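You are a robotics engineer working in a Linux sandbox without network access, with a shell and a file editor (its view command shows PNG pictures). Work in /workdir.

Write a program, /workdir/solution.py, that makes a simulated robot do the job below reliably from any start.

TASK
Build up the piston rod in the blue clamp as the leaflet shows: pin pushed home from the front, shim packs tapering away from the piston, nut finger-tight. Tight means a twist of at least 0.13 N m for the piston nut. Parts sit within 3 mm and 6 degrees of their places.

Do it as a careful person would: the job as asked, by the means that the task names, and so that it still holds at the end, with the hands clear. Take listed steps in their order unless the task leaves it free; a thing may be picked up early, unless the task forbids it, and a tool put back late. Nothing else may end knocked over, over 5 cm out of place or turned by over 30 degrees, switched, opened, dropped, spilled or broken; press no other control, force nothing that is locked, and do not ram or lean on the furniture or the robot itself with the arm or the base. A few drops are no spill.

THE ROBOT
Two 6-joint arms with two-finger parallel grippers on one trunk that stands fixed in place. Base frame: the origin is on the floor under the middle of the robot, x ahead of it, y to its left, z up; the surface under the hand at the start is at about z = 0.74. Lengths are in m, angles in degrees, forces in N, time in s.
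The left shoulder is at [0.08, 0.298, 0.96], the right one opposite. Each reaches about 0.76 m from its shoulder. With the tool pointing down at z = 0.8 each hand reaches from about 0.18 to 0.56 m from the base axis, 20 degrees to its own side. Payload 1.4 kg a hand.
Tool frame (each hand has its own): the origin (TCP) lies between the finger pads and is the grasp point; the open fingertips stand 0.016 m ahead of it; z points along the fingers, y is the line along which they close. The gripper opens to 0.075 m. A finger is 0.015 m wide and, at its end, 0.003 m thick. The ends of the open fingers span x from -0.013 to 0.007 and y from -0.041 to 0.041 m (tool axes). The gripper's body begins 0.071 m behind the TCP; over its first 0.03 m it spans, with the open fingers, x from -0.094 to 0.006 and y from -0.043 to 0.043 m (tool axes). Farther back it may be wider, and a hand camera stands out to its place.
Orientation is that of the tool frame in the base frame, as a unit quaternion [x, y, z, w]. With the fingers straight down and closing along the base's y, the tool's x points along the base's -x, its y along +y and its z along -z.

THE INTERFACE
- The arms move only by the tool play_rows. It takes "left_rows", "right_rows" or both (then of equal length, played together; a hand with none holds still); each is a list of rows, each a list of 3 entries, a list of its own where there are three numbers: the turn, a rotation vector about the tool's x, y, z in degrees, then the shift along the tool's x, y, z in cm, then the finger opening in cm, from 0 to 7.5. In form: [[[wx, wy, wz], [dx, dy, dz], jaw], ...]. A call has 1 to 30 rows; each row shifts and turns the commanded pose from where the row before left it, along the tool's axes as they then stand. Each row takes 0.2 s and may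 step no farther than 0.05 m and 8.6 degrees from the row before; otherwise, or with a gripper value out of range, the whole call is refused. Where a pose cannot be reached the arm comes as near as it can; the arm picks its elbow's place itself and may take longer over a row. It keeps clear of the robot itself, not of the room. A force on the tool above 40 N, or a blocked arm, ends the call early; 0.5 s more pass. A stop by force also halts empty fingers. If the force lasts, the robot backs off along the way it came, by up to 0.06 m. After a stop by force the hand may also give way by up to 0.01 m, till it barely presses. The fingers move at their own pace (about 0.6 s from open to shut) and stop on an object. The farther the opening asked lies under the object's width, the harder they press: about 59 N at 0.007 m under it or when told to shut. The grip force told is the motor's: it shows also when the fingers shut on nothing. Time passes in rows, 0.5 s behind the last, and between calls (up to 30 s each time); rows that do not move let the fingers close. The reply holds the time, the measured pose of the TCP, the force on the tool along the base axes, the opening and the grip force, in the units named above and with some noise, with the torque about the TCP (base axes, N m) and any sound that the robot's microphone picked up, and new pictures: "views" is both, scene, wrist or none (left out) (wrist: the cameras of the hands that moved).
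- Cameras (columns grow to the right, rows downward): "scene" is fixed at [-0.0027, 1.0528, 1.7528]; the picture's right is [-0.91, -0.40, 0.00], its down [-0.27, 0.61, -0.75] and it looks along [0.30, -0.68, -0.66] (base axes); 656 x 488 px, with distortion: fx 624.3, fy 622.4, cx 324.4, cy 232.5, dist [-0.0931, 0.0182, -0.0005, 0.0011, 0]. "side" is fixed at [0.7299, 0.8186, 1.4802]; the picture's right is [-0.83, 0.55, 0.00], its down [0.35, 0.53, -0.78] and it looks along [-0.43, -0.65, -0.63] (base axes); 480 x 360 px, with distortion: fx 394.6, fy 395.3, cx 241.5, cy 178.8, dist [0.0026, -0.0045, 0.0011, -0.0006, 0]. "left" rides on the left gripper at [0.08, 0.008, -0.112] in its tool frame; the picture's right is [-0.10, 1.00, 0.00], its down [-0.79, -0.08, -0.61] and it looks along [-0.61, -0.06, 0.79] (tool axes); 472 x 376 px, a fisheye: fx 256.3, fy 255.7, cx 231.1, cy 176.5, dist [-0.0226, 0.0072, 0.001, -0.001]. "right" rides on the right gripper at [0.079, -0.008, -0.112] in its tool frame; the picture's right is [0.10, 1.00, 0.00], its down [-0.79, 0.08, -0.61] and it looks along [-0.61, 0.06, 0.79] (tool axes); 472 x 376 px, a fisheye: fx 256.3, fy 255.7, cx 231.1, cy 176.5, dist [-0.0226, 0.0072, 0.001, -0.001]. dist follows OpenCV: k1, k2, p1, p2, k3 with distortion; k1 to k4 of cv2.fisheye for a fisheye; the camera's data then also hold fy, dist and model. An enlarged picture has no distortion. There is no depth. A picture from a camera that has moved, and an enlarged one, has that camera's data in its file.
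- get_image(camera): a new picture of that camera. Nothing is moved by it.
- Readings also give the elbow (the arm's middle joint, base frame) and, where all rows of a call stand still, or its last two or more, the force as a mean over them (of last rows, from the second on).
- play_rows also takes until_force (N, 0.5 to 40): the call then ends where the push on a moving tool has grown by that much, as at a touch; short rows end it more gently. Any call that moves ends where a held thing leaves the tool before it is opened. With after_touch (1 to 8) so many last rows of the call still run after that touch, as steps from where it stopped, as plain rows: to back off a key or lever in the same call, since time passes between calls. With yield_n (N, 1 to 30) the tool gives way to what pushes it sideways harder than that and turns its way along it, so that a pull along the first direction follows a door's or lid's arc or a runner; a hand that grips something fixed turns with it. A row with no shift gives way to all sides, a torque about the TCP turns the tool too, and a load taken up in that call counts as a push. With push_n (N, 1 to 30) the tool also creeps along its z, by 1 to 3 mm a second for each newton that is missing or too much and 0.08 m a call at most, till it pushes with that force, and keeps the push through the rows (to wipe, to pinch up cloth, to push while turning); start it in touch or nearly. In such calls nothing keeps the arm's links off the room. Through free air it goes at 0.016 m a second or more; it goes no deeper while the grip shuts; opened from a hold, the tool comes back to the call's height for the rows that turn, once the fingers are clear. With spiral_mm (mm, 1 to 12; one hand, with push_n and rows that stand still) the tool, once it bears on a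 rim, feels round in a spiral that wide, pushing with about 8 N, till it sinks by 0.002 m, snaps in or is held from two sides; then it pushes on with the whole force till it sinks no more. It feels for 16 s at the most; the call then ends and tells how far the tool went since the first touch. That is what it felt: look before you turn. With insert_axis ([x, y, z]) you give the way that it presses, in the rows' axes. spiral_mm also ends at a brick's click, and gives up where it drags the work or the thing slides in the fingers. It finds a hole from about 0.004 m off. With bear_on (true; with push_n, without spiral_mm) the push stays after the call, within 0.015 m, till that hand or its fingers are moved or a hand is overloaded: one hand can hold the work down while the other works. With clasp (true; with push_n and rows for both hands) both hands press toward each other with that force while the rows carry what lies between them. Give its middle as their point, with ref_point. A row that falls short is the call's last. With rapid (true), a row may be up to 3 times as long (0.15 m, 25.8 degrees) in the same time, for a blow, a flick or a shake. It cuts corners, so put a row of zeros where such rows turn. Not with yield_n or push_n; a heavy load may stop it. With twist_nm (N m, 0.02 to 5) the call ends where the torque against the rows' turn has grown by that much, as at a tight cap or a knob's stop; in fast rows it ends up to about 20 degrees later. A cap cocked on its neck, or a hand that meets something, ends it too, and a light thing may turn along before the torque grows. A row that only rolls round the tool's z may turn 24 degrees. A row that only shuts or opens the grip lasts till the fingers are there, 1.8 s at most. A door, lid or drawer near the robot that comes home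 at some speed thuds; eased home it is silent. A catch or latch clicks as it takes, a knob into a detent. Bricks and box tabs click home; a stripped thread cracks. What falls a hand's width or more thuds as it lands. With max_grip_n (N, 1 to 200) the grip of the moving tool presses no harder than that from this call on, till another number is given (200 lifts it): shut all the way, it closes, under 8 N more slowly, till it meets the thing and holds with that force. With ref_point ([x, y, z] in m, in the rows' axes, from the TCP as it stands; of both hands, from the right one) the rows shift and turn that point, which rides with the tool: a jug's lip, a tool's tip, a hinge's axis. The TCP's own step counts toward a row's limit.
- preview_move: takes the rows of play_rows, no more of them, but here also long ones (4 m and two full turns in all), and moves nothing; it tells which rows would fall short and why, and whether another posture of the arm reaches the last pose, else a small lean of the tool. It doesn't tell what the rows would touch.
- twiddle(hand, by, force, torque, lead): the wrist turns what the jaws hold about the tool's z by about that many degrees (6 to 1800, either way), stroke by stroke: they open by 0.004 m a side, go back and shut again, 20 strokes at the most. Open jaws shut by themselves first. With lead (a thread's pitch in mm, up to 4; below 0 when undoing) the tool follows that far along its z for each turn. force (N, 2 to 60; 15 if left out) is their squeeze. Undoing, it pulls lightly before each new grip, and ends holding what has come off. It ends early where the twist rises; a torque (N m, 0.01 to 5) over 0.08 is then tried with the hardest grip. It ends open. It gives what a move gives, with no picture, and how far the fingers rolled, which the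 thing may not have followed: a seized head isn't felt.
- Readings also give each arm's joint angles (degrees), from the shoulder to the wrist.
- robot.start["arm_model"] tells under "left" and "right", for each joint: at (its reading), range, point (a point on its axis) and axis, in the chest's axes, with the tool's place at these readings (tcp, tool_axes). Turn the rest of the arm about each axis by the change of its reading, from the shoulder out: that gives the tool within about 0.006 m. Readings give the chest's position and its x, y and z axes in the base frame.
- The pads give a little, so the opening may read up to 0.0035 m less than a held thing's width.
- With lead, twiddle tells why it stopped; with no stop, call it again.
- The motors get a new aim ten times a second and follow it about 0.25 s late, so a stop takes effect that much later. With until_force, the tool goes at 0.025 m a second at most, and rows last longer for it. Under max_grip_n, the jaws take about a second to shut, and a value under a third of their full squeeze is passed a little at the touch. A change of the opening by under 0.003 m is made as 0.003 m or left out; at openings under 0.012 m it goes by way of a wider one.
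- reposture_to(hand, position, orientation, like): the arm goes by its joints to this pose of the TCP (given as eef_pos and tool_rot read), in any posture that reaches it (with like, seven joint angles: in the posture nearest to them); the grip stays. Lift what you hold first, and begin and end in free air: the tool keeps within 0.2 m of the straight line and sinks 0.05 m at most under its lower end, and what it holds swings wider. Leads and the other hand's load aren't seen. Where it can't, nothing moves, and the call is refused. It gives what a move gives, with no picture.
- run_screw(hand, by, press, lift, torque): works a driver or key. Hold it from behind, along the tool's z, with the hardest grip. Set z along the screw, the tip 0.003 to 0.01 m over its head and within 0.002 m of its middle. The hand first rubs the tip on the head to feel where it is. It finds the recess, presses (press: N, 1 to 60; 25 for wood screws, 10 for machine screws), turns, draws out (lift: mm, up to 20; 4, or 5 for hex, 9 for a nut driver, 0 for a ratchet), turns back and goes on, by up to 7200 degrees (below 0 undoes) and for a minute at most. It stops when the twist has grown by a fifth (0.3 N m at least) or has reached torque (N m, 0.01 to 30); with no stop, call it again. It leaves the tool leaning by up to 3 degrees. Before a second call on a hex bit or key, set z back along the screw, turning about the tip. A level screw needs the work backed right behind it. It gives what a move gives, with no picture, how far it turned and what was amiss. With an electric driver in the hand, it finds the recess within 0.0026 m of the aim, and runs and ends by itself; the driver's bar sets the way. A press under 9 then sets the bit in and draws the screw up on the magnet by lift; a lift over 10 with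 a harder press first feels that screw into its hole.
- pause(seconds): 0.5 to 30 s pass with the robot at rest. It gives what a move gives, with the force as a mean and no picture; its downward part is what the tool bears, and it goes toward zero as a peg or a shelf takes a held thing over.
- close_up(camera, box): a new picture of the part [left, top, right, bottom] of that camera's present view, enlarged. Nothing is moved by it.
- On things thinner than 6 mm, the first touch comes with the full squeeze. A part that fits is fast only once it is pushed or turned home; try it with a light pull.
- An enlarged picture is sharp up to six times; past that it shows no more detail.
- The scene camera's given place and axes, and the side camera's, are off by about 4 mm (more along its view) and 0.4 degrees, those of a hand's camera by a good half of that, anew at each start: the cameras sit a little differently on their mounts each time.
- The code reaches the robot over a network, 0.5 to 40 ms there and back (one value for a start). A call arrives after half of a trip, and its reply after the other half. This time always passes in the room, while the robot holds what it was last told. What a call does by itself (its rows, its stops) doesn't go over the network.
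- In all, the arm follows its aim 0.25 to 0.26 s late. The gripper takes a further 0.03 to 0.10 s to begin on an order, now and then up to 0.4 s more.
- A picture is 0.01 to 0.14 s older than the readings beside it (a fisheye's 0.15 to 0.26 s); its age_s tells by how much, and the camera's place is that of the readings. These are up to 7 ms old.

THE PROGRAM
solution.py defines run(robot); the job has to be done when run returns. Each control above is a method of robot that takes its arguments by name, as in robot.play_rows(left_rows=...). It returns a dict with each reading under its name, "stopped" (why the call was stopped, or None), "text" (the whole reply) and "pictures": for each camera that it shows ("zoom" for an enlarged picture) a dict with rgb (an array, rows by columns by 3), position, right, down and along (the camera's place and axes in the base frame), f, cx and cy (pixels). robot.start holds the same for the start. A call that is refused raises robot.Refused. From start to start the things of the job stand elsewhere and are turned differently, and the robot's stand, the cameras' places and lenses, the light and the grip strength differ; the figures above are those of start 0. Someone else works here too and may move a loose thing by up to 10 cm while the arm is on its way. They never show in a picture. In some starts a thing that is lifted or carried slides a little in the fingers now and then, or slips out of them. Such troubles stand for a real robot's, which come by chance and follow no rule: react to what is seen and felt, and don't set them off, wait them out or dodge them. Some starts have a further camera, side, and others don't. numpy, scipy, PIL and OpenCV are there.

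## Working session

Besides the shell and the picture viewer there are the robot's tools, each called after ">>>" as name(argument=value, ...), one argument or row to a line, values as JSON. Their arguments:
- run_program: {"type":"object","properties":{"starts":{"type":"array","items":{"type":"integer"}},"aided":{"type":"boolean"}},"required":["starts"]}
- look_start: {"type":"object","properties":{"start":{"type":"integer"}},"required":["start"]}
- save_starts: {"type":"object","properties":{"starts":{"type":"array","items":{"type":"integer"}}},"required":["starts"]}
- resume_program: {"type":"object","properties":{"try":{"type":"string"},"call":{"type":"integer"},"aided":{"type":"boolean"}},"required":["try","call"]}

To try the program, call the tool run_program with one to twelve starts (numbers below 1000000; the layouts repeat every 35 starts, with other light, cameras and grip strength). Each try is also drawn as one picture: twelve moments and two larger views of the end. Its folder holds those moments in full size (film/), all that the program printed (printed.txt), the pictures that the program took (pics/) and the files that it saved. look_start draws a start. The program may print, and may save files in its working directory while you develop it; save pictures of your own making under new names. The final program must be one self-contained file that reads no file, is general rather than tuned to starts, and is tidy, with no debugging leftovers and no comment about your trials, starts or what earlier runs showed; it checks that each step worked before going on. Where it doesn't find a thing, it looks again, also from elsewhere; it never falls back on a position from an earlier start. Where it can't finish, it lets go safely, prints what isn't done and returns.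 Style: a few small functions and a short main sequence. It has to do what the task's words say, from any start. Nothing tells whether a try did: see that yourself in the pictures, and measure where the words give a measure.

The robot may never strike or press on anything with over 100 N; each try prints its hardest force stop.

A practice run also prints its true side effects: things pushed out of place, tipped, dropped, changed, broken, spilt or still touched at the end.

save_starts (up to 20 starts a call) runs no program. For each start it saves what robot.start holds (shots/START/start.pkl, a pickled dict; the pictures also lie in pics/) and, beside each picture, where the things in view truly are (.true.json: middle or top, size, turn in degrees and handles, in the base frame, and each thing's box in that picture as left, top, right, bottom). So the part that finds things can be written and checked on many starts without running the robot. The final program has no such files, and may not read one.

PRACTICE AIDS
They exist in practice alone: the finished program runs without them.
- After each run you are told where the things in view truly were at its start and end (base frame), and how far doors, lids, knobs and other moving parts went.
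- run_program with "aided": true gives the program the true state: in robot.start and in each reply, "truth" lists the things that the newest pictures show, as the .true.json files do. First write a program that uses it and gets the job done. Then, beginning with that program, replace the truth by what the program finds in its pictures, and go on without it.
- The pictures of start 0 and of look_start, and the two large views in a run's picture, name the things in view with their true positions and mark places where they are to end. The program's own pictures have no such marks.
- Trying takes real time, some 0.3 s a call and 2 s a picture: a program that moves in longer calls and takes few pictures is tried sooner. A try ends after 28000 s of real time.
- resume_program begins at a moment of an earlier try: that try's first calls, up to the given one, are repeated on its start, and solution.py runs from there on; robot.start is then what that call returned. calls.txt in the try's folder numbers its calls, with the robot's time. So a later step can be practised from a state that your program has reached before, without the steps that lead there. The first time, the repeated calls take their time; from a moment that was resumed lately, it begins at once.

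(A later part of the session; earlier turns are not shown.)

```bash
cd /workdir/dev/src; cat e_parts.py f_find.py
```

```text
# ------------------------------------------------------------------- parts

PEG, SOFT = TABLE + 0.022, 8


class Part:
    """A thing to be fitted. Sizes are given in mm; pose is where it was last seen, and astray tells that it may
    have fallen. It goes along way, by depth from its first touch, to its home, which is reckoned from the rod's
    tip or from the clamp. It can rest with its axis at the given tilts."""

    ringed, on_rod, spins, all_spins, rolls, symmetries = True, True, (0,), (0,), (0,), None
    leans, way, axis, sunk = (45, 40, 50, 35, 52, 30, 56, 25, 20), -UP, UP, 0.006
    floors = (TABLE + 0.003, PEG - 0.004, TABLE + BLOCK[2])

    def __init__(self, name, diameter, height, bore, colour, rest=TABLE, squeeze=25, pieces=None, rims=None, under=None):
        self.name, self.colour, self.rest, self.squeeze = name, colour, rest, squeeze
        self.pose, self.astray, self.on_stand, self.recess = None, False, rest > TABLE, 0
        self.radius, self.width, self.height = diameter / 2000, diameter / 1000, height / 1000
        self.pieces = pieces or [puck(diameter, 0, height)]
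        self.rims = rims or [(diameter, height - 0.6), (diameter - 1.2, height), (bore, height)]
        self.sided, self.under = bool(under), under or [(d, height - z) for d, z in self.rims]
        self.face = np.array([d for d, z in self.rims if z > height - 0.3]) / 2000
        self.crown, self.core = UP * self.height, UP * min(self.height / 2, 0.0125)
        self.middle = self.bulk = self.crown / 2
        self.tilts = (0, 20, 45, 70, 90) + (110, 135, 160, 180) * self.sided

    def shape(self, eye):
        return np.vstack([silhouette(self.pieces, eye), near_arcs(self.rims if eye[2] > 0 else self.under, eye)])

    def resting(self, eye):
        return self.shape(eye)

    def fitted(self, eye):
        outline = self.shape(eye)
        return outline[outline[:, 2] > self.recess - 0.0002]

    def squeezed(self, width):
        """Its shape between the fingers."""
        squash = np.tile([1, min(1, (width + 0.0006) / self.width) if self.squeeze <= SOFT else 1, 1], 2)
        return lambda eye: self.shape(eye / squash[:3]) * squash

    def off_colour(self, view, pose):
        return unlikeness(view.colours(pose(circle(self.crown, self.face.mean())[:, :3])).mean(0), self.colour)

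    def corners(self, pose=None):
        return (pose or self.pose)(np.vstack(self.pieces))

    def laid(self, spot, R):
        """Its pose when it rests, turned by R, with its middle over a spot."""
        return Pose(level(spot - R @ self.middle, spot[2] - self.corners(Pose(R=R))[:, 2].min()), R)

    def righted(self, pose):
        """The same placement, told the right way up if both sides are alike."""
        return pose @ Pose(self.crown, turn(EX * 180)) if self.ringed and not self.sided and pose.R[2, 2] < 0 else pose

    @property
    def span(self):
        return norm(self.corners(Pose(-self.bulk)), axis=1).max()

    @property
    def erect(self):
        return abs(elevation(self.pose.R @ self.axis)) > 60

    @property
    def ready(self):
        """Whether it lies so that it can go straight to its place."""
        return elevation(self.pose.R[:, 2]) > 82

    @property
    def thin(self):
        """Whether the fingertips have to touch what it lies on."""
        return not self.on_stand and self.height < 0.0075 and self.erect

    @property
    def hold(self):
        """The point that is taken between the pads."""
        core = self.pose(self.core)
        return level(core, max(core[2], self.corners()[:, 2].min() + (0.003 if self.on_stand else 0.0095)))

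    def headings(self, outward):
        """The headings at which the fingers close across it."""
        return outward + np.arange(-130, 131, 10) if self.erect else bearing(self.pose.R @ self.axis) + np.array([0, 180])

    def awkwardness(self, axis, outward):
        """How much is left to do when it is set down with its axis so."""
        if not self.sided:
            return 90 - abs(elevation(axis))
        return min(90 - elevation(axis), 40 + abs(elevation(axis)) + angle_gap(bearing(-axis), outward) / 8)

    def stages(self, tool, held):
        """The stretches of its way, each from an edge on which it may catch, as far as the hand can go along."""
        c, s, hold = -tool.R[2, 2], -tool.R[2, 0], held.inv(GRASP)[2]
        room = min((0.0815 - 0.005 * s) / c, 0.096 * s + 0.0815 * c - 0.004) - 0.009 + hold
        end = min(self.depth - max(0.0115 - hold, 0.003), room)
        return [(0, 0.008), (TIP - SHOULDER, end)] if end > TIP - SHOULDER else [(0, end)]

    def solid(self):
        corners = self.corners()
        middle = (corners.min(0) + corners.max(0)) / 2
        return Solid(Pose(middle), corners[:, 2].max(), norm((corners - middle)[:, :2], axis=1).max())

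    def stand(self):
        """What it is kept on."""
        return [Solid(self.pose, PEG + 0.005, 0.008)]


class Spring(Part):
    spins = all_spins = range(0, 360, 30)
    rolls = (0, 90)
    turns = np.linspace(-2.35, 2.35, 140)
    path = np.c_[9.76 * np.cos(2 * np.pi * turns), 9.76 * np.sin(2 * np.pi * turns),
                 np.interp(turns, [-2.35, -1.47, 1.47, 2.35], [1.3, 2.85, 27.15, 28.7])] / 1000

    def shape(self, eye):
        return wire(self.path, 0.00174, eye)


class Nut(Part):
    spins, all_spins = range(-20, 31, 10), range(0, 60, 10)
    home, depth, seat = Pose(UP * -0.005), 0.005, Pose(UP * -0.012)

    def __init__(self):
        super().__init__("nut", 19.6, 9, (), (160, 140, 72), pieces=[puck(19.6, 0, 9, 0.9, 6)], rims=[(17, 9), (10, 9)])
        self.width = 0.017

    def shape(self, eye):
        if eye[2] < self.middle[2]:
            return self.shape(eye * [1, 1, -1] + self.crown) * [1, 1, -1, 1, 1, -1] + np.r_[self.crown, 0, 0, 0]
        corners = circle(np.zeros(3), 0.001, 6)[:, :2]
        flanks = prism(9.8 * corners, 0.00085, 0.00815, eye, 9)
        flanks = flanks[(flanks[:, 2] < 0.008) | (flanks[:, :2] @ eye[:2] > 0)]
        return np.vstack([flanks, polygon(8.83 * corners, 0.009, 8), polygon(6.08 * corners, 0.009, 5)])

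    def headings(self, outward):
        return bearing(self.pose.R[:, 0]) + np.arange(-150, 151, 60) if self.erect else super().headings(outward)

    def stages(self, tool, held):
        return [(0, self.depth)]


class Rod(Part):
    ringed, on_rod, spins, symmetries, sunk = False, False, (-6, -3, 0, 3, 6), (0, 180), 0.02
    home, depth, ready, thin = Pose(UP * (BLOCK[2] - POCKET_DEPTH)), POCKET_DEPTH, True, False
    shape = staticmethod(eye_shape)

    def __init__(self):
        pieces = [turned(*[(20 if z < 40 else 14, z) for z in range(0, 205, 12)], sides=8)]
        super().__init__("rod", 14, 204, 0, (175, 185, 202), TABLE + 0.01, squeeze=200, pieces=pieces)
        self.middle, self.bulk, self.core = UP * 0.025, UP * 0.02, UP * 0.066
        self.tilts, self.rolls, self.floors = (90,), (0, 90), (TABLE + 0.005,)

    @property
    def leans(self):
        return (57, 55, 60) if self.erect else (-33, -30, -27)

    def resting(self, eye):
        return stand_shape(eye) if self.on_stand else eye_shape(eye, 0.13)

    def fitted(self, eye):
        outline = eye_shape(eye)
        return outline[outline[:, 2] > POCKET_DEPTH + 0.001]

    def off_colour(self, view, pose):
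        return 0

    def awkwardness(self, axis, outward):
        return 3 * abs(elevation(axis)) + abs(angle_gap(bearing(axis), outward) - 95) / 4

    def stages(self, tool, held):
        return [(0, self.depth + 0.001)]

    def stand(self):
        return []


class Pin(Part):
    ringed, on_rod, spins, all_spins, symmetries = False, False, (-6, -3, 0, 3, 6), range(-180, 180, 8), (0,)
    leans, way, axis = (38, 42, 22, 19, 17), EX, EX
    home, depth, socket = Pose([-BLOCK[0], 0, PIN_HEIGHT]), PIN_LENGTH, Pose([0.009, 0.1, -0.022])
    shape = staticmethod(pin_shape)

    def __init__(self):
        super().__init__("pin", 22, 22, 0, (175, 55, 55), TABLE + 0.032, squeeze=200, pieces=PIN, rims=[(1, 22), (16, 22)])
        self.crown, self.middle, self.core = np.array([-0.015, 0, 0.009]), EX * 0.005, np.array([-0.023, 0, 0.003])
        self.bulk, self.tilts, self.floors = EX * -0.015, (5, 25, -20, -90), self.floors[:2]

    @property
    def ready(self):
        return abs(elevation(self.pose.R[:, 0])) < 15

    def fitted(self, eye):
        outline = pin_shape(eye)
        return outline[outline[:, 0] < 0]

    def awkwardness(self, axis, outward):
        return 2 * abs(elevation(axis)) + angle_gap(bearing(axis), outward) / 4

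    def stages(self, tool, held):
        return [(0, min(self.depth + 0.001, 0.081 - (tool.R @ [-0.096, 0, -0.0815])[0]))]

    def stand(self):
        return [Solid(self.pose @ Pose([0.009, 0.05, 0]), TABLE + 0.011, half=(0.05, 0.1)),
                Solid(self.pose @ self.socket, TABLE + 0.028, half=(0.015, 0.017)),
                Solid(self.pose @ Pose(EX * 0.005), TABLE + 0.026, half=(0.022, 0.012))]


def shims(name, diameter, colour):
    return Part(name, diameter, 2, (), colour, PEG, pieces=[puck(diameter, 0, 1.75, 0)], rims=[(diameter, 1.75), (9.9, 1.75)])


def rings():
    """What goes on the rod, in the leaflet's order."""
    black, blue, silver = (46, 49, 54), (50, 82, 175), (175, 185, 202)
    return [Part("bump washer", 38, 3, 15.9, black, PEG),
            Part("bump rubber", 36, 30, (), (205, 178, 118), squeeze=SOFT,
                 rims=[(36, 11.4), (31.3, 12), (23, 30), (15.8, 30)], under=[(34.8, 0), (15.8, 0)],
                 pieces=[puck(36, 0, 11.9), turned((31.3, 12), (24.1, 29.4), (22.9, 30))]),
            Part("end cover", 46, 12, 15.9, (178, 64, 64), under=[(41.8, 0), (15.9, 0)],
                 pieces=[turned((41.8, 0), (43, 0.6), (46, 11.4), (44.8, 12))]),
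            Part("seal head", 40, 22, (), silver, rims=[(28.6, 22), (38.8, 22), (40, 11.45), (40.7, 8.1)],
                 under=[(15.9, 0), (38.8, 0), (40, 11.45), (40.7, 8.1)], pieces=[puck(40, 0, 22), puck(40.7, 8.1, 11.4, 0.1)]),
            Part("rod seal", 26, 9, 16.5, (90, 125, 116), squeeze=SOFT),
            Part("seal keeper", 32, 3, 15.9, (182, 110, 67), PEG),
            Spring("spring", 23, 30, 16, (70, 95, 155), squeeze=15),
            Part("spring collar", 28, 9, 15.9, (222, 225, 230)),
            Part("stop plate", 30, 4, 11.3, (160, 146, 86), PEG),
            shims("small blue shims", 23, blue),
            shims("large blue shims", 35, blue),
            Part("piston", 40, 14, (), (90, 94, 102), rims=[(11.5, 14), (38.8, 14), (40.3, 3.1), (40.3, 11.1)]),
            shims("large silver shims", 35, silver),
            shims("medium silver shims", 28, silver),
            shims("small silver shims", 21, silver),
            Part("nut washer", 19, 4, 11, black, PEG)]


def stacked(parts):
    """Gives the rings their homes. The seal sits in a recess, and the stop plate on the rod's shoulder."""
    top = SEAT
    for part in parts:
        part.recess = 0.004 * (part.name == "rod seal")
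        top = SHOULDER if part.name == "stop plate" else top - part.recess
        part.home, part.depth, top = Pose(UP * (top - TIP)), TIP - top, top + part.height
    return parts


# ----------------------------------------------------------------- finding

TILE, CELL = 0.16, 0.0012
LEAFLET = np.array([[x, y, z] for x, z in ((0.008, 0), (0.2, 0), (0.13, 0.25)) for y in (-0.205, 0.205)])


def leaflet_solid(foot):
    return Solid(foot @ Pose(EX * 0.11), 1.05, half=(0.11, 0.213))


def overhead(view, z):
    """A view laid flat on a level plane: the points, their colours and whether they are seen."""
    points = sheet(level(view.target - TILE, z), level(view.target + TILE, z), CELL)
    pixels = view.project(points)
    return points, sample(view.soft, pixels), cv2.erode(sample(view.clear, pixels), np.ones((15, 15))) > 0


def peaks(score, least):
    return (score == cv2.dilate(score, np.ones((21, 21)))) & (score > least)


def likely_spots(view, part):
    """The spots in a view that look like the top of a part that lies as it was laid out, with their likelihoods."""
    points, soft, seen = overhead(view, part.rest + part.crown[2])
    slant, (y, x) = slants(soft, 0.6), np.mgrid[-21:22, -21:22] * CELL + 1e-9
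    r = np.hypot(x, y)
    rims = sum(np.exp(-((r - radius) / CELL) ** 2) for radius in part.face)
    face = abs(r - part.face.mean()) < np.ptp(part.face) * 0.4
    if part.ringed:
        edges = sum(cv2.filter2D(slant[..., k], -1, rims * way / r ** 2 / rims.sum()) for k, way in enumerate((x * x - y * y, 2 * x * y)))
    else:
        around = abs(r - 0.023) < 0.002
        edges = 0.8 - cv2.filter2D(1.0 * (unlikeness(soft ** 2 - 4, part.colour) < 2), -1, around / around.sum())
    score = edges - 0.12 * unlikeness(cv2.filter2D(soft ** 2 - 4, -1, face / face.sum()), part.colour) - 9.0 * ~seen
    best = peaks(score, 0.25)
    return [(likelihood, level(spot, part.rest), view) for likelihood, spot in zip(score[best], points[best])]


def sightings_of(views, part, possible):
    """Tries a part's outline at the likeliest of the possible spots. Gives rows of score, part and pose."""
    tried, doubt = [], 0.002 + 0.5 * norm(part.crown[:2])
    for likelihood, spot, view in sorted((spot for view in views for spot in likely_spots(view, part)), key=lambda row: -row[0]):
        if len(tried) < 9 and sum(norm(spot - other) < 0.03 for other in tried) < 2 and possible(part, spot):
            tried.append(spot)
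            pose, share = locate(view, part.resting, Pose(spot), [0.7, 0.7, 8, doubt, doubt, 0.003], part.all_spins)
            stayed = bool(part.pose) and norm(pose.p - part.pose.p) < 0.012
            yield share + 0.5 * likelihood - 0.1 * part.off_colour(view, pose) + 0.1 * (stayed + (part.rest == PEG)), part, pose


def find_parts(views, parts, possible):
    """The poses of those parts that the views show lying as they were laid out."""
    places, best = [], {}
    for score, part, pose in sorted((row for part in parts for row in sightings_of(views, part, possible)), key=lambda row: -row[0]):
        place = next((k for k, p in enumerate(places) if norm((pose.p - p)[:2]) < 0.025), len(places))
        places += [pose.p] * (place == len(places))
        best.setdefault((parts.index(part), place), (score, Pose(level(pose.p, part.rest), pose.R)))
        #~ DEBUG.append((part.name,score,pose))
    gains = np.zeros((len(parts), len(places)))
    for cell, (score, _) in best.items():
        gains[cell] = max(score - 0.75, 0)
    return {parts[i]: best[i, k][1] for i, k in zip(*linear_sum_assignment(-gains)) if gains[i, k] > 0}


def find_leaflet(views, clamp):
    """The pose of the middle of the leaflet's foot, behind the clamp. Its paper is redder than the table."""
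    grid = sheet(clamp.p + [0.03, -0.51, 0], clamp.p + [0.39, 0.51, 0], 0.003)
    seen, colours = np.array([view.inside(view.project(grid)) for view in views]), np.array([view.colours(grid) for view in views])
    redness = (np.log((colours[..., 0] + 10) / (colours[..., 1] + 10)).clip(-0.2, 0.05) * seen).sum(0) / seen.sum(0).clip(1)
    patch, rated = sheet([-0.06, -0.255, 0], [0.06, 0.255, 0], 0.003), []
    for R in (turn(UP * angle) for angle in np.arange(-15, 16, 1.5)):
        gap = leaflet_solid(Pose(R=R)).distance(patch.reshape(-1, 3)).reshape(patch.shape[:2])
        inside, outside = (gap < 0) & (gap > -0.025), (gap > 0) & (gap < 0.025)
        score = cv2.filter2D(redness, -1, inside / inside.sum() - outside / outside.sum())
        rated.append((score.max(), Pose(grid[np.unravel_index(score.argmax(), score.shape)], R)))
    #~ log('leaflet',max(r[0] for r in rated),fmt(clamp.inv@max(rated,key=lambda row:row[0])[1]))
    return max(rated, key=lambda row: row[0])[1]


def odd_spots(view, earlier, part):
    """The spots where something of a part's colour stands out, above all if an earlier view does not show it.
    Gives rows of weight, spot and the place that it was seen from."""
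    (points, now, seen), (_, then, _) = overhead(view, TABLE + 0.01), overhead(earlier, TABLE + 0.01)
    then, play = then * np.median((now / then)[seen], 0), np.ones((7, 7))
    plain = cv2.medianBlur((now * 15).astype(np.uint8), 51) / 15
    odd, new = (np.clip(norm(now - usual, axis=2) - 0.3, 0, 1)
                for usual in (plain, np.clip(now, cv2.erode(then, play), cv2.dilate(then, play))))
    alike = np.exp(-(unlikeness(now ** 2 - 4, part.colour) / 3) ** 2)
    score = cv2.GaussianBlur(odd * (0.1 + new) * alike * seen, (0, 0), max(part.radius, 0.012) / CELL / 1.5)
    best = peaks(score, 0.02)
    return [(weight, spot, view.pose.p) for weight, spot in zip(score[best], points[best])]


def crossing(views, points):
    """Where the lines of sight to these points, one for each view, come together."""
    rays = [unit(point - view.pose.p) for view, point in zip(views, points)]
    across = [np.eye(3) - 0.98 * np.outer(ray, ray) for ray in rays]
    return np.linalg.solve(sum(across), sum(a @ point for a, point in zip(across, points)))


def recognise(views, part, spot, eye):
    """How a part rests, in any way, near the line from eye through spot. Gives a score and the pose."""
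    def placed(R, floor):
        height = part.laid(UP * floor, R)(part.bulk)[2]
        return Pose(spot + (eye - spot) * (height - spot[2]) / (eye[2] - spot[2]) - R @ part.bulk, R)

    found, step = [], min(15, 0.25 / min(part.span, 0.085))
    for view, tilt, spin, half in itertools.product(views, part.tilts, part.rolls, (0, 180)):
        headings, sway = (np.arange(half, half + 180, step), 10) if tilt % 180 else ([half], 1)
        tries = [placed(turn(UP * heading) @ turn(EY * tilt) @ turn(part.axis * spin), floor)
                 for heading in headings for floor in part.floors]
        pose = fit(view, part.resting, search(view, part.resting, tries, 0.015), [sway, sway, 10] + [0.008] * 3, 9)[0]
        pose, share = locate(view, part.resting, pose, [sway / 2, sway / 2, 5] + [0.002] * 3, part.all_spins if part.ringed else (0,))
        fits = [(pose, share) if other is view or share < 0.4 else locate(other, part.resting, pose, [1] * 3 + [0.005] * 3) for other in views]
        score = np.mean([share for _, share in fits]) - 0.07 * part.off_colour(view, pose) + 0.04 * (sway == 1)
        middle = crossing(views, [pose(part.bulk) for pose, _ in fits])
        pose += middle - pose(part.bulk)
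        found.append((score, part.righted(pose + UP * max(TABLE - part.corners(pose)[:, 2].min(), 0))))
        #~ DEBUG.append((tilt,spin,half,np.round([s for _,s in fits],2),found[-1]))
    return max(found, key=lambda row: row[0], default=(0, None))
```

```bash
cd /workdir/dev/src; cat g_bench.py h_take.py
```

```text
# ------------------------------------------------------------------- bench

class Bench:
    """What is known of the table: the clamp, the loose parts and what is built up."""

    def __init__(self, robot):
        self.arms = [Arm(robot, "left", 1), Arm(robot, "right", -1)]
        self.rod, self.pin, self.nut = Rod(), Pin(), Nut()
        self.loose = [self.rod, self.pin, *stacked(rings()), self.nut]
        self.clamp, self.leaflet, self.stack = rough_clamp(robot.start["pictures"]), None, []
        self.stands, self.marks, self.first_views, self.blanks = {}, {}, {}, []

    @property
    def plate(self):
        return Solid(self.clamp, TABLE + 0.0105, half=(0.05, 0.07))

    def surroundings(self, but=None):
        """The solids beside the work."""
        bolts = [Solid(self.clamp @ Pose(level(bolt, 0)), TABLE + 0.016, 0.0075) for bolt in oblong(0.039, 0.059)]
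        parts = [part.solid() for part in self.loose if part.pose and part is not but]
        leaflet = leaflet_solid(self.leaflet or self.clamp + EX * 0.1)
        return [self.plate, leaflet] + bolts + sum(self.stands.values(), parts)

    def solids(self, but=None):
        return self.surroundings(but) + self.stack + [Solid(self.clamp, TABLE + BLOCK[2], half=BLOCK[:2])]

    def travel(self, arm, goal):
        for other in self.arms:
            if other is not arm:
                other.park(self.solids())
        arm.travel(goal, self.solids(arm.part))

    def park(self):
        for arm in self.arms:
            arm.park(self.solids())

    def tiles(self, shift):
        """Pictures from above of all the table."""
        for arm, rows in zip(self.arms, ((0.52, 0.3, 0.08), (-0.1, -0.32))):
            arm.jaw = OPEN
            for target in [np.array([x, y, TABLE]) + shift for k, y in enumerate(rows) for x in (0.31, 0.5, 0.68)[::(-1) ** k]]:
                for q in itertools.islice(viewpoints(arm, target), 4):
                    try:
                        arm.travel(arm.pose_at(q), [UNKNOWN] + self.stack[:1])
                    except Trouble:
                        continue
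                    #~ TAG[0]='tile'
                    view = arm.look(target, TILE, True)
                    view.hide(self.clamp(turned((46, 60), (40, 237), sides=8)) if self.stack else [])
                    view.target = target
                    self.first_views.setdefault(tuple(target), view)
                    yield view
                    break
            arm.park([UNKNOWN] + self.stack[:1])

    def close_looks(self, point, half):
        """Enlarged pictures of a point from near by, each from another direction."""
        sights, solids = [], self.solids()
        for distance, lean, aside, arm in itertools.product((0.24, 0.32, 0.42), (35, 20, 5, -10), (0, 25, -25, 50, -50, 75, -75), self.arms):
            R = attitude(bearing(point - arm.root) + aside, lean)
            gaze = R @ GAZE
            tool, ray = Pose(point - distance * gaze - R @ arm.mount.p, R), point - np.outer(np.arange(0.06, distance, 0.01), gaze)
            if (all(gaze @ other < 0.88 for other in sights) and all(solid.distance(ray).min() > 0.015 for solid in solids + TRUNK)
                    and merit(arm, [tool], solids, OPEN, 0.015) > 0):
                sights.append(gaze)
                arm.jaw = OPEN
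                self.travel(arm, tool)
                #~ TAG[0]='near';log('  look',arm.name,distance,lean,aside)
                yield arm.look(point, half, True)

    def seek(self, part, views):
        """The pose of a part that may have fallen anywhere, or None. Spots known to be blank are tried last."""
        spots = sorted((row for view in views for row in odd_spots(view, self.first_views[tuple(view.target)], part)),
                       key=lambda row: -row[0] * 0.5 ** sum(norm((row[1] - blank)[:2]) < 0.018 for blank in self.blanks))
        if part.pose and part is not self.rod:
            spots.insert(1, (0, part.pose(part.bulk), part.pose.p + UP))
        others = [other.pose(other.bulk) for other in self.loose if other.pose and other is not part]
        best, tried, part.on_stand = (0.55, None), [], False
        for weight, spot, eye in spots:
            if best[0] < 0.72 and len(tried) < 6 and all(norm((spot - other)[:2]) > 0.016 for other in tried + others):
                tried.append(spot)
                looks = list(itertools.islice(self.close_looks(spot, min(0.04 + part.span, 0.1)), 2))
                score, pose = recognise(looks, part, spot, eye)
                #~ log(' seek w %.2f'%weight,spot,len(looks),'score %.2f'%score,pose and (pose(part.middle),'tilt %.0f'%(90-elevation(pose.R@part.axis))),now())
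                if score > best[0] and all(norm((pose(part.bulk) - other)[:2]) > 0.006 for other in others):
                    best = score, pose
        self.blanks += tried
        return best[1]

    def identify(self, views):
        """Notes where the undisturbed parts lie. Those missed at first are sought again where no other one is."""
        def possible(part, spot):
            taken = [pose.p for other, pose in found.items() if other is not part]
            taken += [peg for other, peg in pegs.items() if other not in self.loose]
            return (self.plate.distance(level(spot, TABLE)[None]) > 0.005 and all(norm((spot - p)[:2]) > 0.02 for p in taken)
                    and (part.rest != PEG or len(pegs) < 4 or norm(spot - np.median(list(pegs.values()), 0)) < 0.14))

        found, pegs = {}, {part: stand[0].pose.p for part, stand in self.stands.items() if stand and stand[0].top > PEG}
        for _ in range(2):
            sought = [part for part in self.loose if part is not self.rod and not part.astray and part not in found]
            found |= find_parts(views, sought, possible)
            pegs |= {part: pose.p for part, pose in found.items() if part.rest == PEG}
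            found = {part: pose for part, pose in found.items() if possible(part, pose.p)}
        #~ log('survey',now(),'missing',[p.name for p in sought if p not in found],{p.name:(P.p.round(3).tolist()) for p,P in found.items() if p.pose and norm(p.pose.p-P.p)>.008})
        for part in self.loose:
            if part in found or (part in sought and part is self.loose[0]):
                part.pose = found.get(part)
        self.note_stands()

    def survey(self):
        """Finds the loose parts, looking again from elsewhere while some are missing."""
        self.park()
        views, first = [], self.loose[0]
        for again, shift in enumerate(([0, 0, 0], [-0.07, 0.09, 0])):
            views += self.tiles(shift)
            self.leaflet = self.leaflet or find_leaflet(views, self.clamp)
            for view in views:
                view.hide(self.leaflet(LEAFLET))
            self.identify(views)
            if first.astray or (again and not first.pose and first is not self.rod):
                first.pose = self.seek(first, views)
                first.astray |= bool(first.pose)
                first.on_stand = any(norm((first.pose or self.clamp).p - stand.pose.p) < 0.009 for stand in self.stands.get(first, ()))
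                self.park()
            if first is self.rod and not (first.astray and first.pose) and self.pin.pose:
                first.pose, first.on_stand, first.astray = self.pin.pose @ self.pin.socket, True, False
            if all(part.pose for part in (self.loose if first is self.rod else [first])):
                break

    def note_stands(self):
        self.stands.update({part: part.stand() for part in self.loose if part.pose and part.on_stand})
        pegs = [stand[0].pose.p[:2] for stand in self.stands.values() if stand and stand[0].top > PEG]
        if len(pegs) > 2:
            middle, size, angle = cv2.minAreaRect(np.float32(pegs))
            self.stands["board"] = [Solid(Pose(level(middle, 0), turn(UP * angle)), TABLE + 0.01, half=np.array(size) / 2 + 0.03)]

    def free_spot(self, arms, part):
        """A roomy place on the table, handy for some arms, at which to set a part down."""
        x, y, _ = self.clamp.p
        spots = lattice([max(x - 0.15, 0.3), y - 0.42, TABLE], [x + 0.06, y + 0.44, TABLE], 0.02)
        room = np.min([solid.distance(spots) for solid in self.solids(part)], 0)
        effort = np.max([abs(norm((spots - arm.root)[:, :2], axis=1) - 0.36) for arm in arms], 0)
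        return spots[np.argmax(np.minimum(room, 0.08 + part.height / 2) - 0.3 * effort - 0.06 * norm(spots - part.pose.p, axis=1))]

    def neighbours(self, part):
        """The other parts that lie on the table close beside one."""
        return [other for other in self.loose if other is not part and other.pose and not other.on_stand
                and other.solid().distance(part.corners()).min() < 0.025]

    def mark(self, arm, part, count=1):
        """What a part's home is reckoned from, by this arm's last sightings of it."""
        seen = self.marks.get((arm, part.on_rod))
        if seen:
            return Pose(np.median(seen[-count:], 0), self.clamp.R)
        return self.clamp @ self.rod.home @ Pose(UP * TIP) if part.on_rod else self.clamp

    def landmark(self, arm, part):
        """The same, as the arm's camera sees it now. The farther off it seems, the better it has to be seen."""
        seen, guess = self.marks.setdefault((arm, part.on_rod), []), self.mark(arm, part, 7)
        doubt = 0.002 if part.on_rod and len(seen) > 2 else 0.004
        point, half, shape = ((UP * -0.026, 0.032, tip_shape(TIP - max(part.depth, 0.012))) if part.on_rod
                              else ([-0.011, 0, 0.045], 0.06, clamp_shape))
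        #~ TAG[0]=part.name.replace(' ','')+'_mark'
        view = arm.look(guess(point), half, True)
        pose, share = locate(view, shape, guess, [0.7, 0.7, 1, doubt, doubt, 0.002])
        #~ log(' mark',fmt(guess.inv@pose),round(share,2),'' if share>=0.45+0.12*norm(pose.p-guess.p)/doubt else 'REJECT')
        if share < 0.45 + 0.12 * norm(pose.p - guess.p) / doubt:
            return guess
        seen.append(pose.p)
        return pose

    def note_fitted(self, part):
        home, top = self.clamp @ self.rod.home, TABLE + self.rod.home.p[2] + TIP
        self.stack.append(Solid(home, top, 0.007) if part is self.rod else
                          Solid(home @ Pose(EX * -0.037), TABLE + 0.057, half=(0.015, 0.011)) if part is self.pin else
                          Solid(home, top - part.depth + part.height, part.radius))
        self.loose.remove(part)


# ------------------------------------------------------------------ taking

SIGHT = np.linspace([0.08, 0, -0.112], GRASP, 16)[1:-3]
LEANS = (-35, -25, -15, 0, 15, 30, 45, 52, 57)


def opening(part):
    return min(OPEN, 2 * part.radius + (0.012 if part.astray else 0.018))


def merit(arm, tools, solids, jaw, least=0.005):
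    """How well the hand can stand in all these poses: the room it has, less for a twisted wrist."""
    postures = [arm.posture(tool) for tool in tools]
    if not all(reachable(q, 2.5) for q in postures):
        return -np.inf
    room = min(arm.clearance(q, solids, jaw, SIGHT) for q in postures)
    return min(room, 0.02) + 0.02 - 1.5e-4 * abs(postures[0][4:]).max() if room > least else -np.inf


def obstacles(bench, part):
    """The solids round a part, without the one that it lies on."""
    hold = part.hold
    return [solid for solid in bench.solids(part)
            if solid.top > hold[2] + 0.012 or solid.distance(level(hold, 0)[None]) > -0.002]


def grips(bench, arm, part, lean, least=0.005):
    """The hand's poses for taking a part at a lean, with their merits."""
    hold, solids = part.hold, obstacles(bench, part)
    tools = [hand_at(hold, heading, lean) for heading in part.headings(bearing(hold - arm.root))]
    rated = [(merit(arm, [tool, tool + UP * 0.04], solids, opening(part), least), tool) for tool in tools]
    return [pair for pair in rated if pair[0] > 0 and not (part.thin and lean < 0)]


def plan_fit(bench, part):
    """The arm, and its poses for taking a part and for holding it at the start of its way in; or None."""
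    best, around, stops = (0, None), bench.surroundings(part), [part.way * -0.02, part.way * min(part.depth, 0.09)]
    for (rank, lean), arm in itertools.product(enumerate(part.leans if part.ready else ()), bench.arms):
        if best[0] > 0.08 - 0.003 * rank:
            break
        goal, takes = bench.mark(arm, part) @ part.home + part.way * -part.depth, grips(bench, arm, part, lean)
        if part.on_rod:
            target = goal.p + UP * (part.hold - part.pose.p)[2]
            pairs = [(take, hand_at(target, bearing(target - arm.root) + aside, lean))
                     for take in sorted(takes, key=lambda take: take[0])[-1:] for aside in range(-60, 61, 15)]
        else:
            pairs = [(take, goal @ Pose(R=turn(UP * spin)) @ part.pose.inv @ take[1]) for take in takes for spin in part.symmetries]
        for (ease, take), put in pairs:
            score = ease + merit(arm, [put + way for way in stops], around, opening(part), 0.002) - 0.003 * rank
            if score > best[0] and elevation(put.R[:, 0]) < 0:
                best = score, (arm, take, put)
    return best[1]


def moves(bench, part, arm, fitter):
    """The ways in which an arm can set a part down for the arm that is to fit it: rows of score, arm and its two poses."""
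    spot = bench.free_spot([arm, fitter], part)
    outward, axis, solids = bearing(spot - fitter.root), part.pose.R @ part.axis, bench.solids(part)
    puts = [hand_at(spot + UP * 0.012, heading, lean) for heading in range(-180, 180, 15) for lean in LEANS]
    puts = [(merit(arm, [put, put + UP * 0.04], solids, opening(part)), put) for put in puts]
    takes = [take for lean in LEANS for take in grips(bench, arm, part, lean, -0.002)]
    return [(1000 * (a + b) - part.awkwardness(put.R @ take.R.T @ axis, outward), arm, take, Pose(spot, put.R))
            for a, take in takes for b, put in puts if b > 0]


def plan_move(bench, part):
    """The arm, and its poses for taking a part and for setting it down where it is easier to fit; or None."""
    plans, pose = [], part.pose
    for arms in itertools.product(bench.arms, repeat=2):
        for score, arm, take, put in sorted(moves(bench, part, *arms), key=lambda move: move[0])[-1:]:
            landing = part.laid(put.p, put.R @ take.R.T @ pose.R)
            part.pose = toppled(part, landing)
            plans.append((bool(plan_fit(bench, part)), score, (arm, take, landing @ pose.inv @ take)))
            part.pose = pose
    return max(plans, key=lambda plan: plan[:2])[2] if plans else None


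def toppled(part, pose):
    """How a part comes to rest on the table when it is let go in a pose."""
    axis = pose.R @ part.axis
    rise = 90 * np.round(elevation(axis) / 90) if part.sided or not part.on_rod else 90 * np.sign(axis[2])
    R = turn(unit(np.cross(axis, UP) + 1e-9) * (rise - elevation(axis))) @ pose.R
    return part.righted(part.laid(level(pose(part.middle), TABLE), R))


def sight(arm, part, doubt):
    """Looks whether a part lies where it is thought to, and notes its exact pose."""
    #~ TAG[0]=part.name.replace(' ','')+'_sight'
    view = arm.look(part.pose(part.middle), max(part.radius, 0.02) + 3 * doubt + 0.003)
    spread = [5, 5, 8] + [doubt] * 3 if part.astray else [0.7, 0.7, 8, doubt, doubt, min(doubt, 0.003)]
    pose, share = locate(view, part.resting, part.pose, spread, part.spins)
    #~ log(' sight',fmt(part.pose.inv@pose),round(share,2),'col %.1f'%part.off_colour(view,pose))
    seen = share - 0.04 * part.off_colour(view, pose) > 0.5
    if seen:
        part.pose = pose
    return seen


def take(bench, arm, part, tool):
    """Takes a part and lifts it, with the hand leaning and heading about as in tool."""
    def over_part():
        turns = (part.headings(heading) - heading + 180) % 360 - 180
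        aside = min(turns, key=abs)
        R = turn(UP * aside * (abs(aside) < 35)) @ tool.R
        return Pose(part.hold - R @ GRASP, R)

    heading, arm.jaw = bearing(tool.R[:, 1]) - 90, opening(part)
    if len(part.spins) == 1 and part.ready:
        part.pose = part.pose @ Pose(R=turn(UP * (heading - bearing(part.pose.R[:, 0]))))
    back = level(tool.R[:, 2], 0) * -0.035 if part is bench.rod and part.erect else UP * 0.04
    bench.travel(arm, tool + back)
    if not sight(arm, part, 0.006):
        raise Trouble("it is no longer where it was")
    arm.settle(over_part() + back / 3, 0.002)
    for trim, doubt in zip(UP * [[0], [-0.002], [0.002]], (0.0012, 0.004, 0.004)):
        arm.settle(over_part() + trim, 0.001)
        sight(arm, part, doubt)
        arm.settle(over_part() + trim, 0.0007)
        if part.thin:
            arm.slide(over_part() + UP * -0.014, -UP, 0.010, press=0.007)
        arm.grip(0, part.squeeze)
        #~ show(arm,' grip',over_part())
        give = 0.007 if part.squeeze <= SOFT else 0.00155 if part.thin else 0.003
        if part.width - give < arm.width < 2 * part.radius + 0.001:
            break
        arm.grip(opening(part))
    else:
        part.astray = True
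        arm.move(arm.tool + back)
        raise Trouble("the grip missed it")
    bench.blanks.append(part.pose(part.bulk))
    held = arm.tool.inv @ part.pose
    arm.part, arm.held = part, held + EY * -held(part.core)[1]
    arm.glide(arm.tool + UP * part.sunk, 0.005)
    arm.shift(UP * 0.03)


def set_down(bench, arm, tool):
    """Lowers what is held to where it lies when the hand is at tool, and lets go."""
    part = arm.part
    bench.travel(arm, tool + UP * 0.04)
    arm.settle(tool + UP * (part.sunk + 0.004), 0.001)
    arm.slide(tool + UP * -0.004, -UP, 0.004, (0.003, 0.005) * part.on_stand)
    #~ show(arm,' down',tool)
    arm.release(opening(part))
    arm.shift(UP * 0.04) if part is not bench.rod else arm.back_off()


def plan_drag(bench, part):
    """The arm, its pose with a corner of the shut fingertips on top of a part, and the way to pull."""
    top, solids = level(part.pose(part.bulk), part.corners()[:, 2].max() + 0.003), obstacles(bench, part)
    tracks = [level(top, TABLE) + np.outer([0.4, 0.7, 1], turn(UP * heading) @ EX * 0.08) for heading in range(0, 360, 20)]
    ways = [level(track[2] - top, 0) for track in tracks if track[2, 0] > bench.clamp.p[0] - 0.19
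            and all(solid.distance(track).min() > part.radius + 0.003 for solid in solids)]
    for beyond, lean, arm, roll, aside in itertools.product(
            (0.3, -0.6), (20, 35, 45, 50, 54, 58, 62, 67), bench.arms, (50, -50, 90, -90), (0, 40, -40)):
        R = attitude(bearing(top - arm.root) + aside, lean) @ turn(UP * roll)
        tool = Pose(top + unit(level(R[:, 2], 0)) * beyond * part.radius - R @ [0.004, 0, 0.016], R)
        if merit(arm, [tool, tool + UP * 0.04], solids, 0.001, 0.002) > 0:
            for way in sorted(ways, key=lambda way: abs(norm((top + way - arm.root)[:2]) - 0.36))[:5]:
                if merit(arm, [tool + way / 2, tool + way], solids, 0.001, 0.002) > 0:
                    return arm, tool, way
    raise Trouble("it lies out of reach")


def drag(bench, part):
    """Draws a part elsewhere that cannot be taken where it lies."""
    arm, tool, way = plan_drag(bench, part)
    #~ log(' drag',arm.name,'lean %.0f'%(90+elevation(tool.R[:,2])),arm.posture(tool).round(),tool.p,way)
    arm.jaw, before = 0, part.pose.p
    bench.travel(arm, tool + UP * 0.04)
    if not sight(arm, part, 0.006):
        raise Trouble("it is no longer where it was")
    tool += part.pose.p - before
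    arm.settle(tool + UP * 0.006, 0.0015)
    arm.slide(tool + UP * -0.01, -UP, 0.015, press=0.013)
    #~ show(arm,' pressed',tool)
    arm.shift(way, pace=0.006)
    #~ show(arm,' dragged',tool+way)
    arm.shift(UP * 0.05 - way / 3)
    before, part.astray = part.pose, True
    for share in (0.8, 0.4, 0):
        part.pose = before + way * share
        if sight(arm, part, 0.009):
            break


def relocate(bench, part):
    """Sets a part down where it is easier to fit. Tells whether there was a way to do so."""
    plan = plan_move(bench, part)
    if plan:
        arm, tool, put = plan
        #~ log(' move',part.name,arm.name,'lean %.0f %.0f'%(-elevation(tool.R[:,0]),-elevation(put.R[:,0])),arm.posture(tool).round(),arm.posture(put).round(),tool.p,put.p)
        take(bench, arm, part, tool)
        landing = put @ arm.held
        part.on_stand, part.astray = False, True
        part.pose = part.laid(level(landing(part.middle), TABLE), landing.R)
        set_down(bench, arm, part.pose @ arm.held.inv)
        part.pose = toppled(part, part.pose)
    return bool(plan)


def fetch(bench, part):
    """Takes a part so that it can be fitted; where needed, it or a neighbour in the way is moved first.
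    Gives the arm, and its pose at the start of the part's way in."""
    for _ in range(6):
        plan = plan_fit(bench, part)
        if plan:
            arm, tool, put = plan
            #~ log(' plan',arm.name,'lean %.0f %.0f'%(-elevation(tool.R[:,0]),-elevation(put.R[:,0])),arm.posture(tool).round(),arm.posture(put).round(),tool.p,put.p)
            take(bench, arm, part, tool)
            return arm, put
        if not any(relocate(bench, other) for other in [part] + bench.neighbours(part)):
            drag(bench, part)
    raise Trouble("it could not be brought to hand")


def look_in_hand(arm):
    """Notes how the part sits in the hand now, since it may have slid; a long one may have slid far."""
    def beside_pads(eye):
        outline = part.squeezed(arm.width)(eye)
        x, y, z = (held(outline[:, :3]) - GRASP).T
        return outline[(abs(y) < arm.width / 2 - 0.0002) | (np.hypot(x, z) > 0.025)]

    part, found = arm.part, []
    for held in [arm.held @ Pose(UP * -slid) for slid in np.arange(0, part.height / 4, 0.016)]:
        #~ TAG[0]=part.name.replace(' ','')+'_hand'
        view = arm.look((arm.tool @ held)(part.middle), max(part.radius, 0.015, min(part.height, 0.044) / 2) + 0.008)
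        pose, share = locate(view, beside_pads, arm.tool @ held, [1.5, 1.5, 3, 0.0012, 0.0012, 0.0012])
        if share < 0.75:
            wide = locate(view, beside_pads, arm.tool @ held, [3, 3, 3, 0.004, 0.004, 0.004], range(-20, 21, 5), held.R[1])
            #~ log(' narrow',fmt(held.inv@arm.tool.inv@pose),round(share,2),'wide',fmt(held.inv@arm.tool.inv@wide[0]),round(wide[1],2))
            pose, share = wide if wide[1] > share + 0.12 else (pose, share)
        #~ log(' in hand',fmt(arm.held.inv@arm.tool.inv@pose),round(share,2))
        found.append((share, arm.tool.inv @ pose))
        if share > 0.6:
            break
    share, held = max(found, key=lambda row: row[0])
    if share < 0.4:
        raise Trouble("it sits askew in the fingers")
    arm.held = held


def let_go(bench):
    """Puts whatever is held back where it was taken from."""
    for arm in bench.arms:
        if arm.part:
            set_down(bench, arm, arm.part.pose @ arm.held.inv)
```

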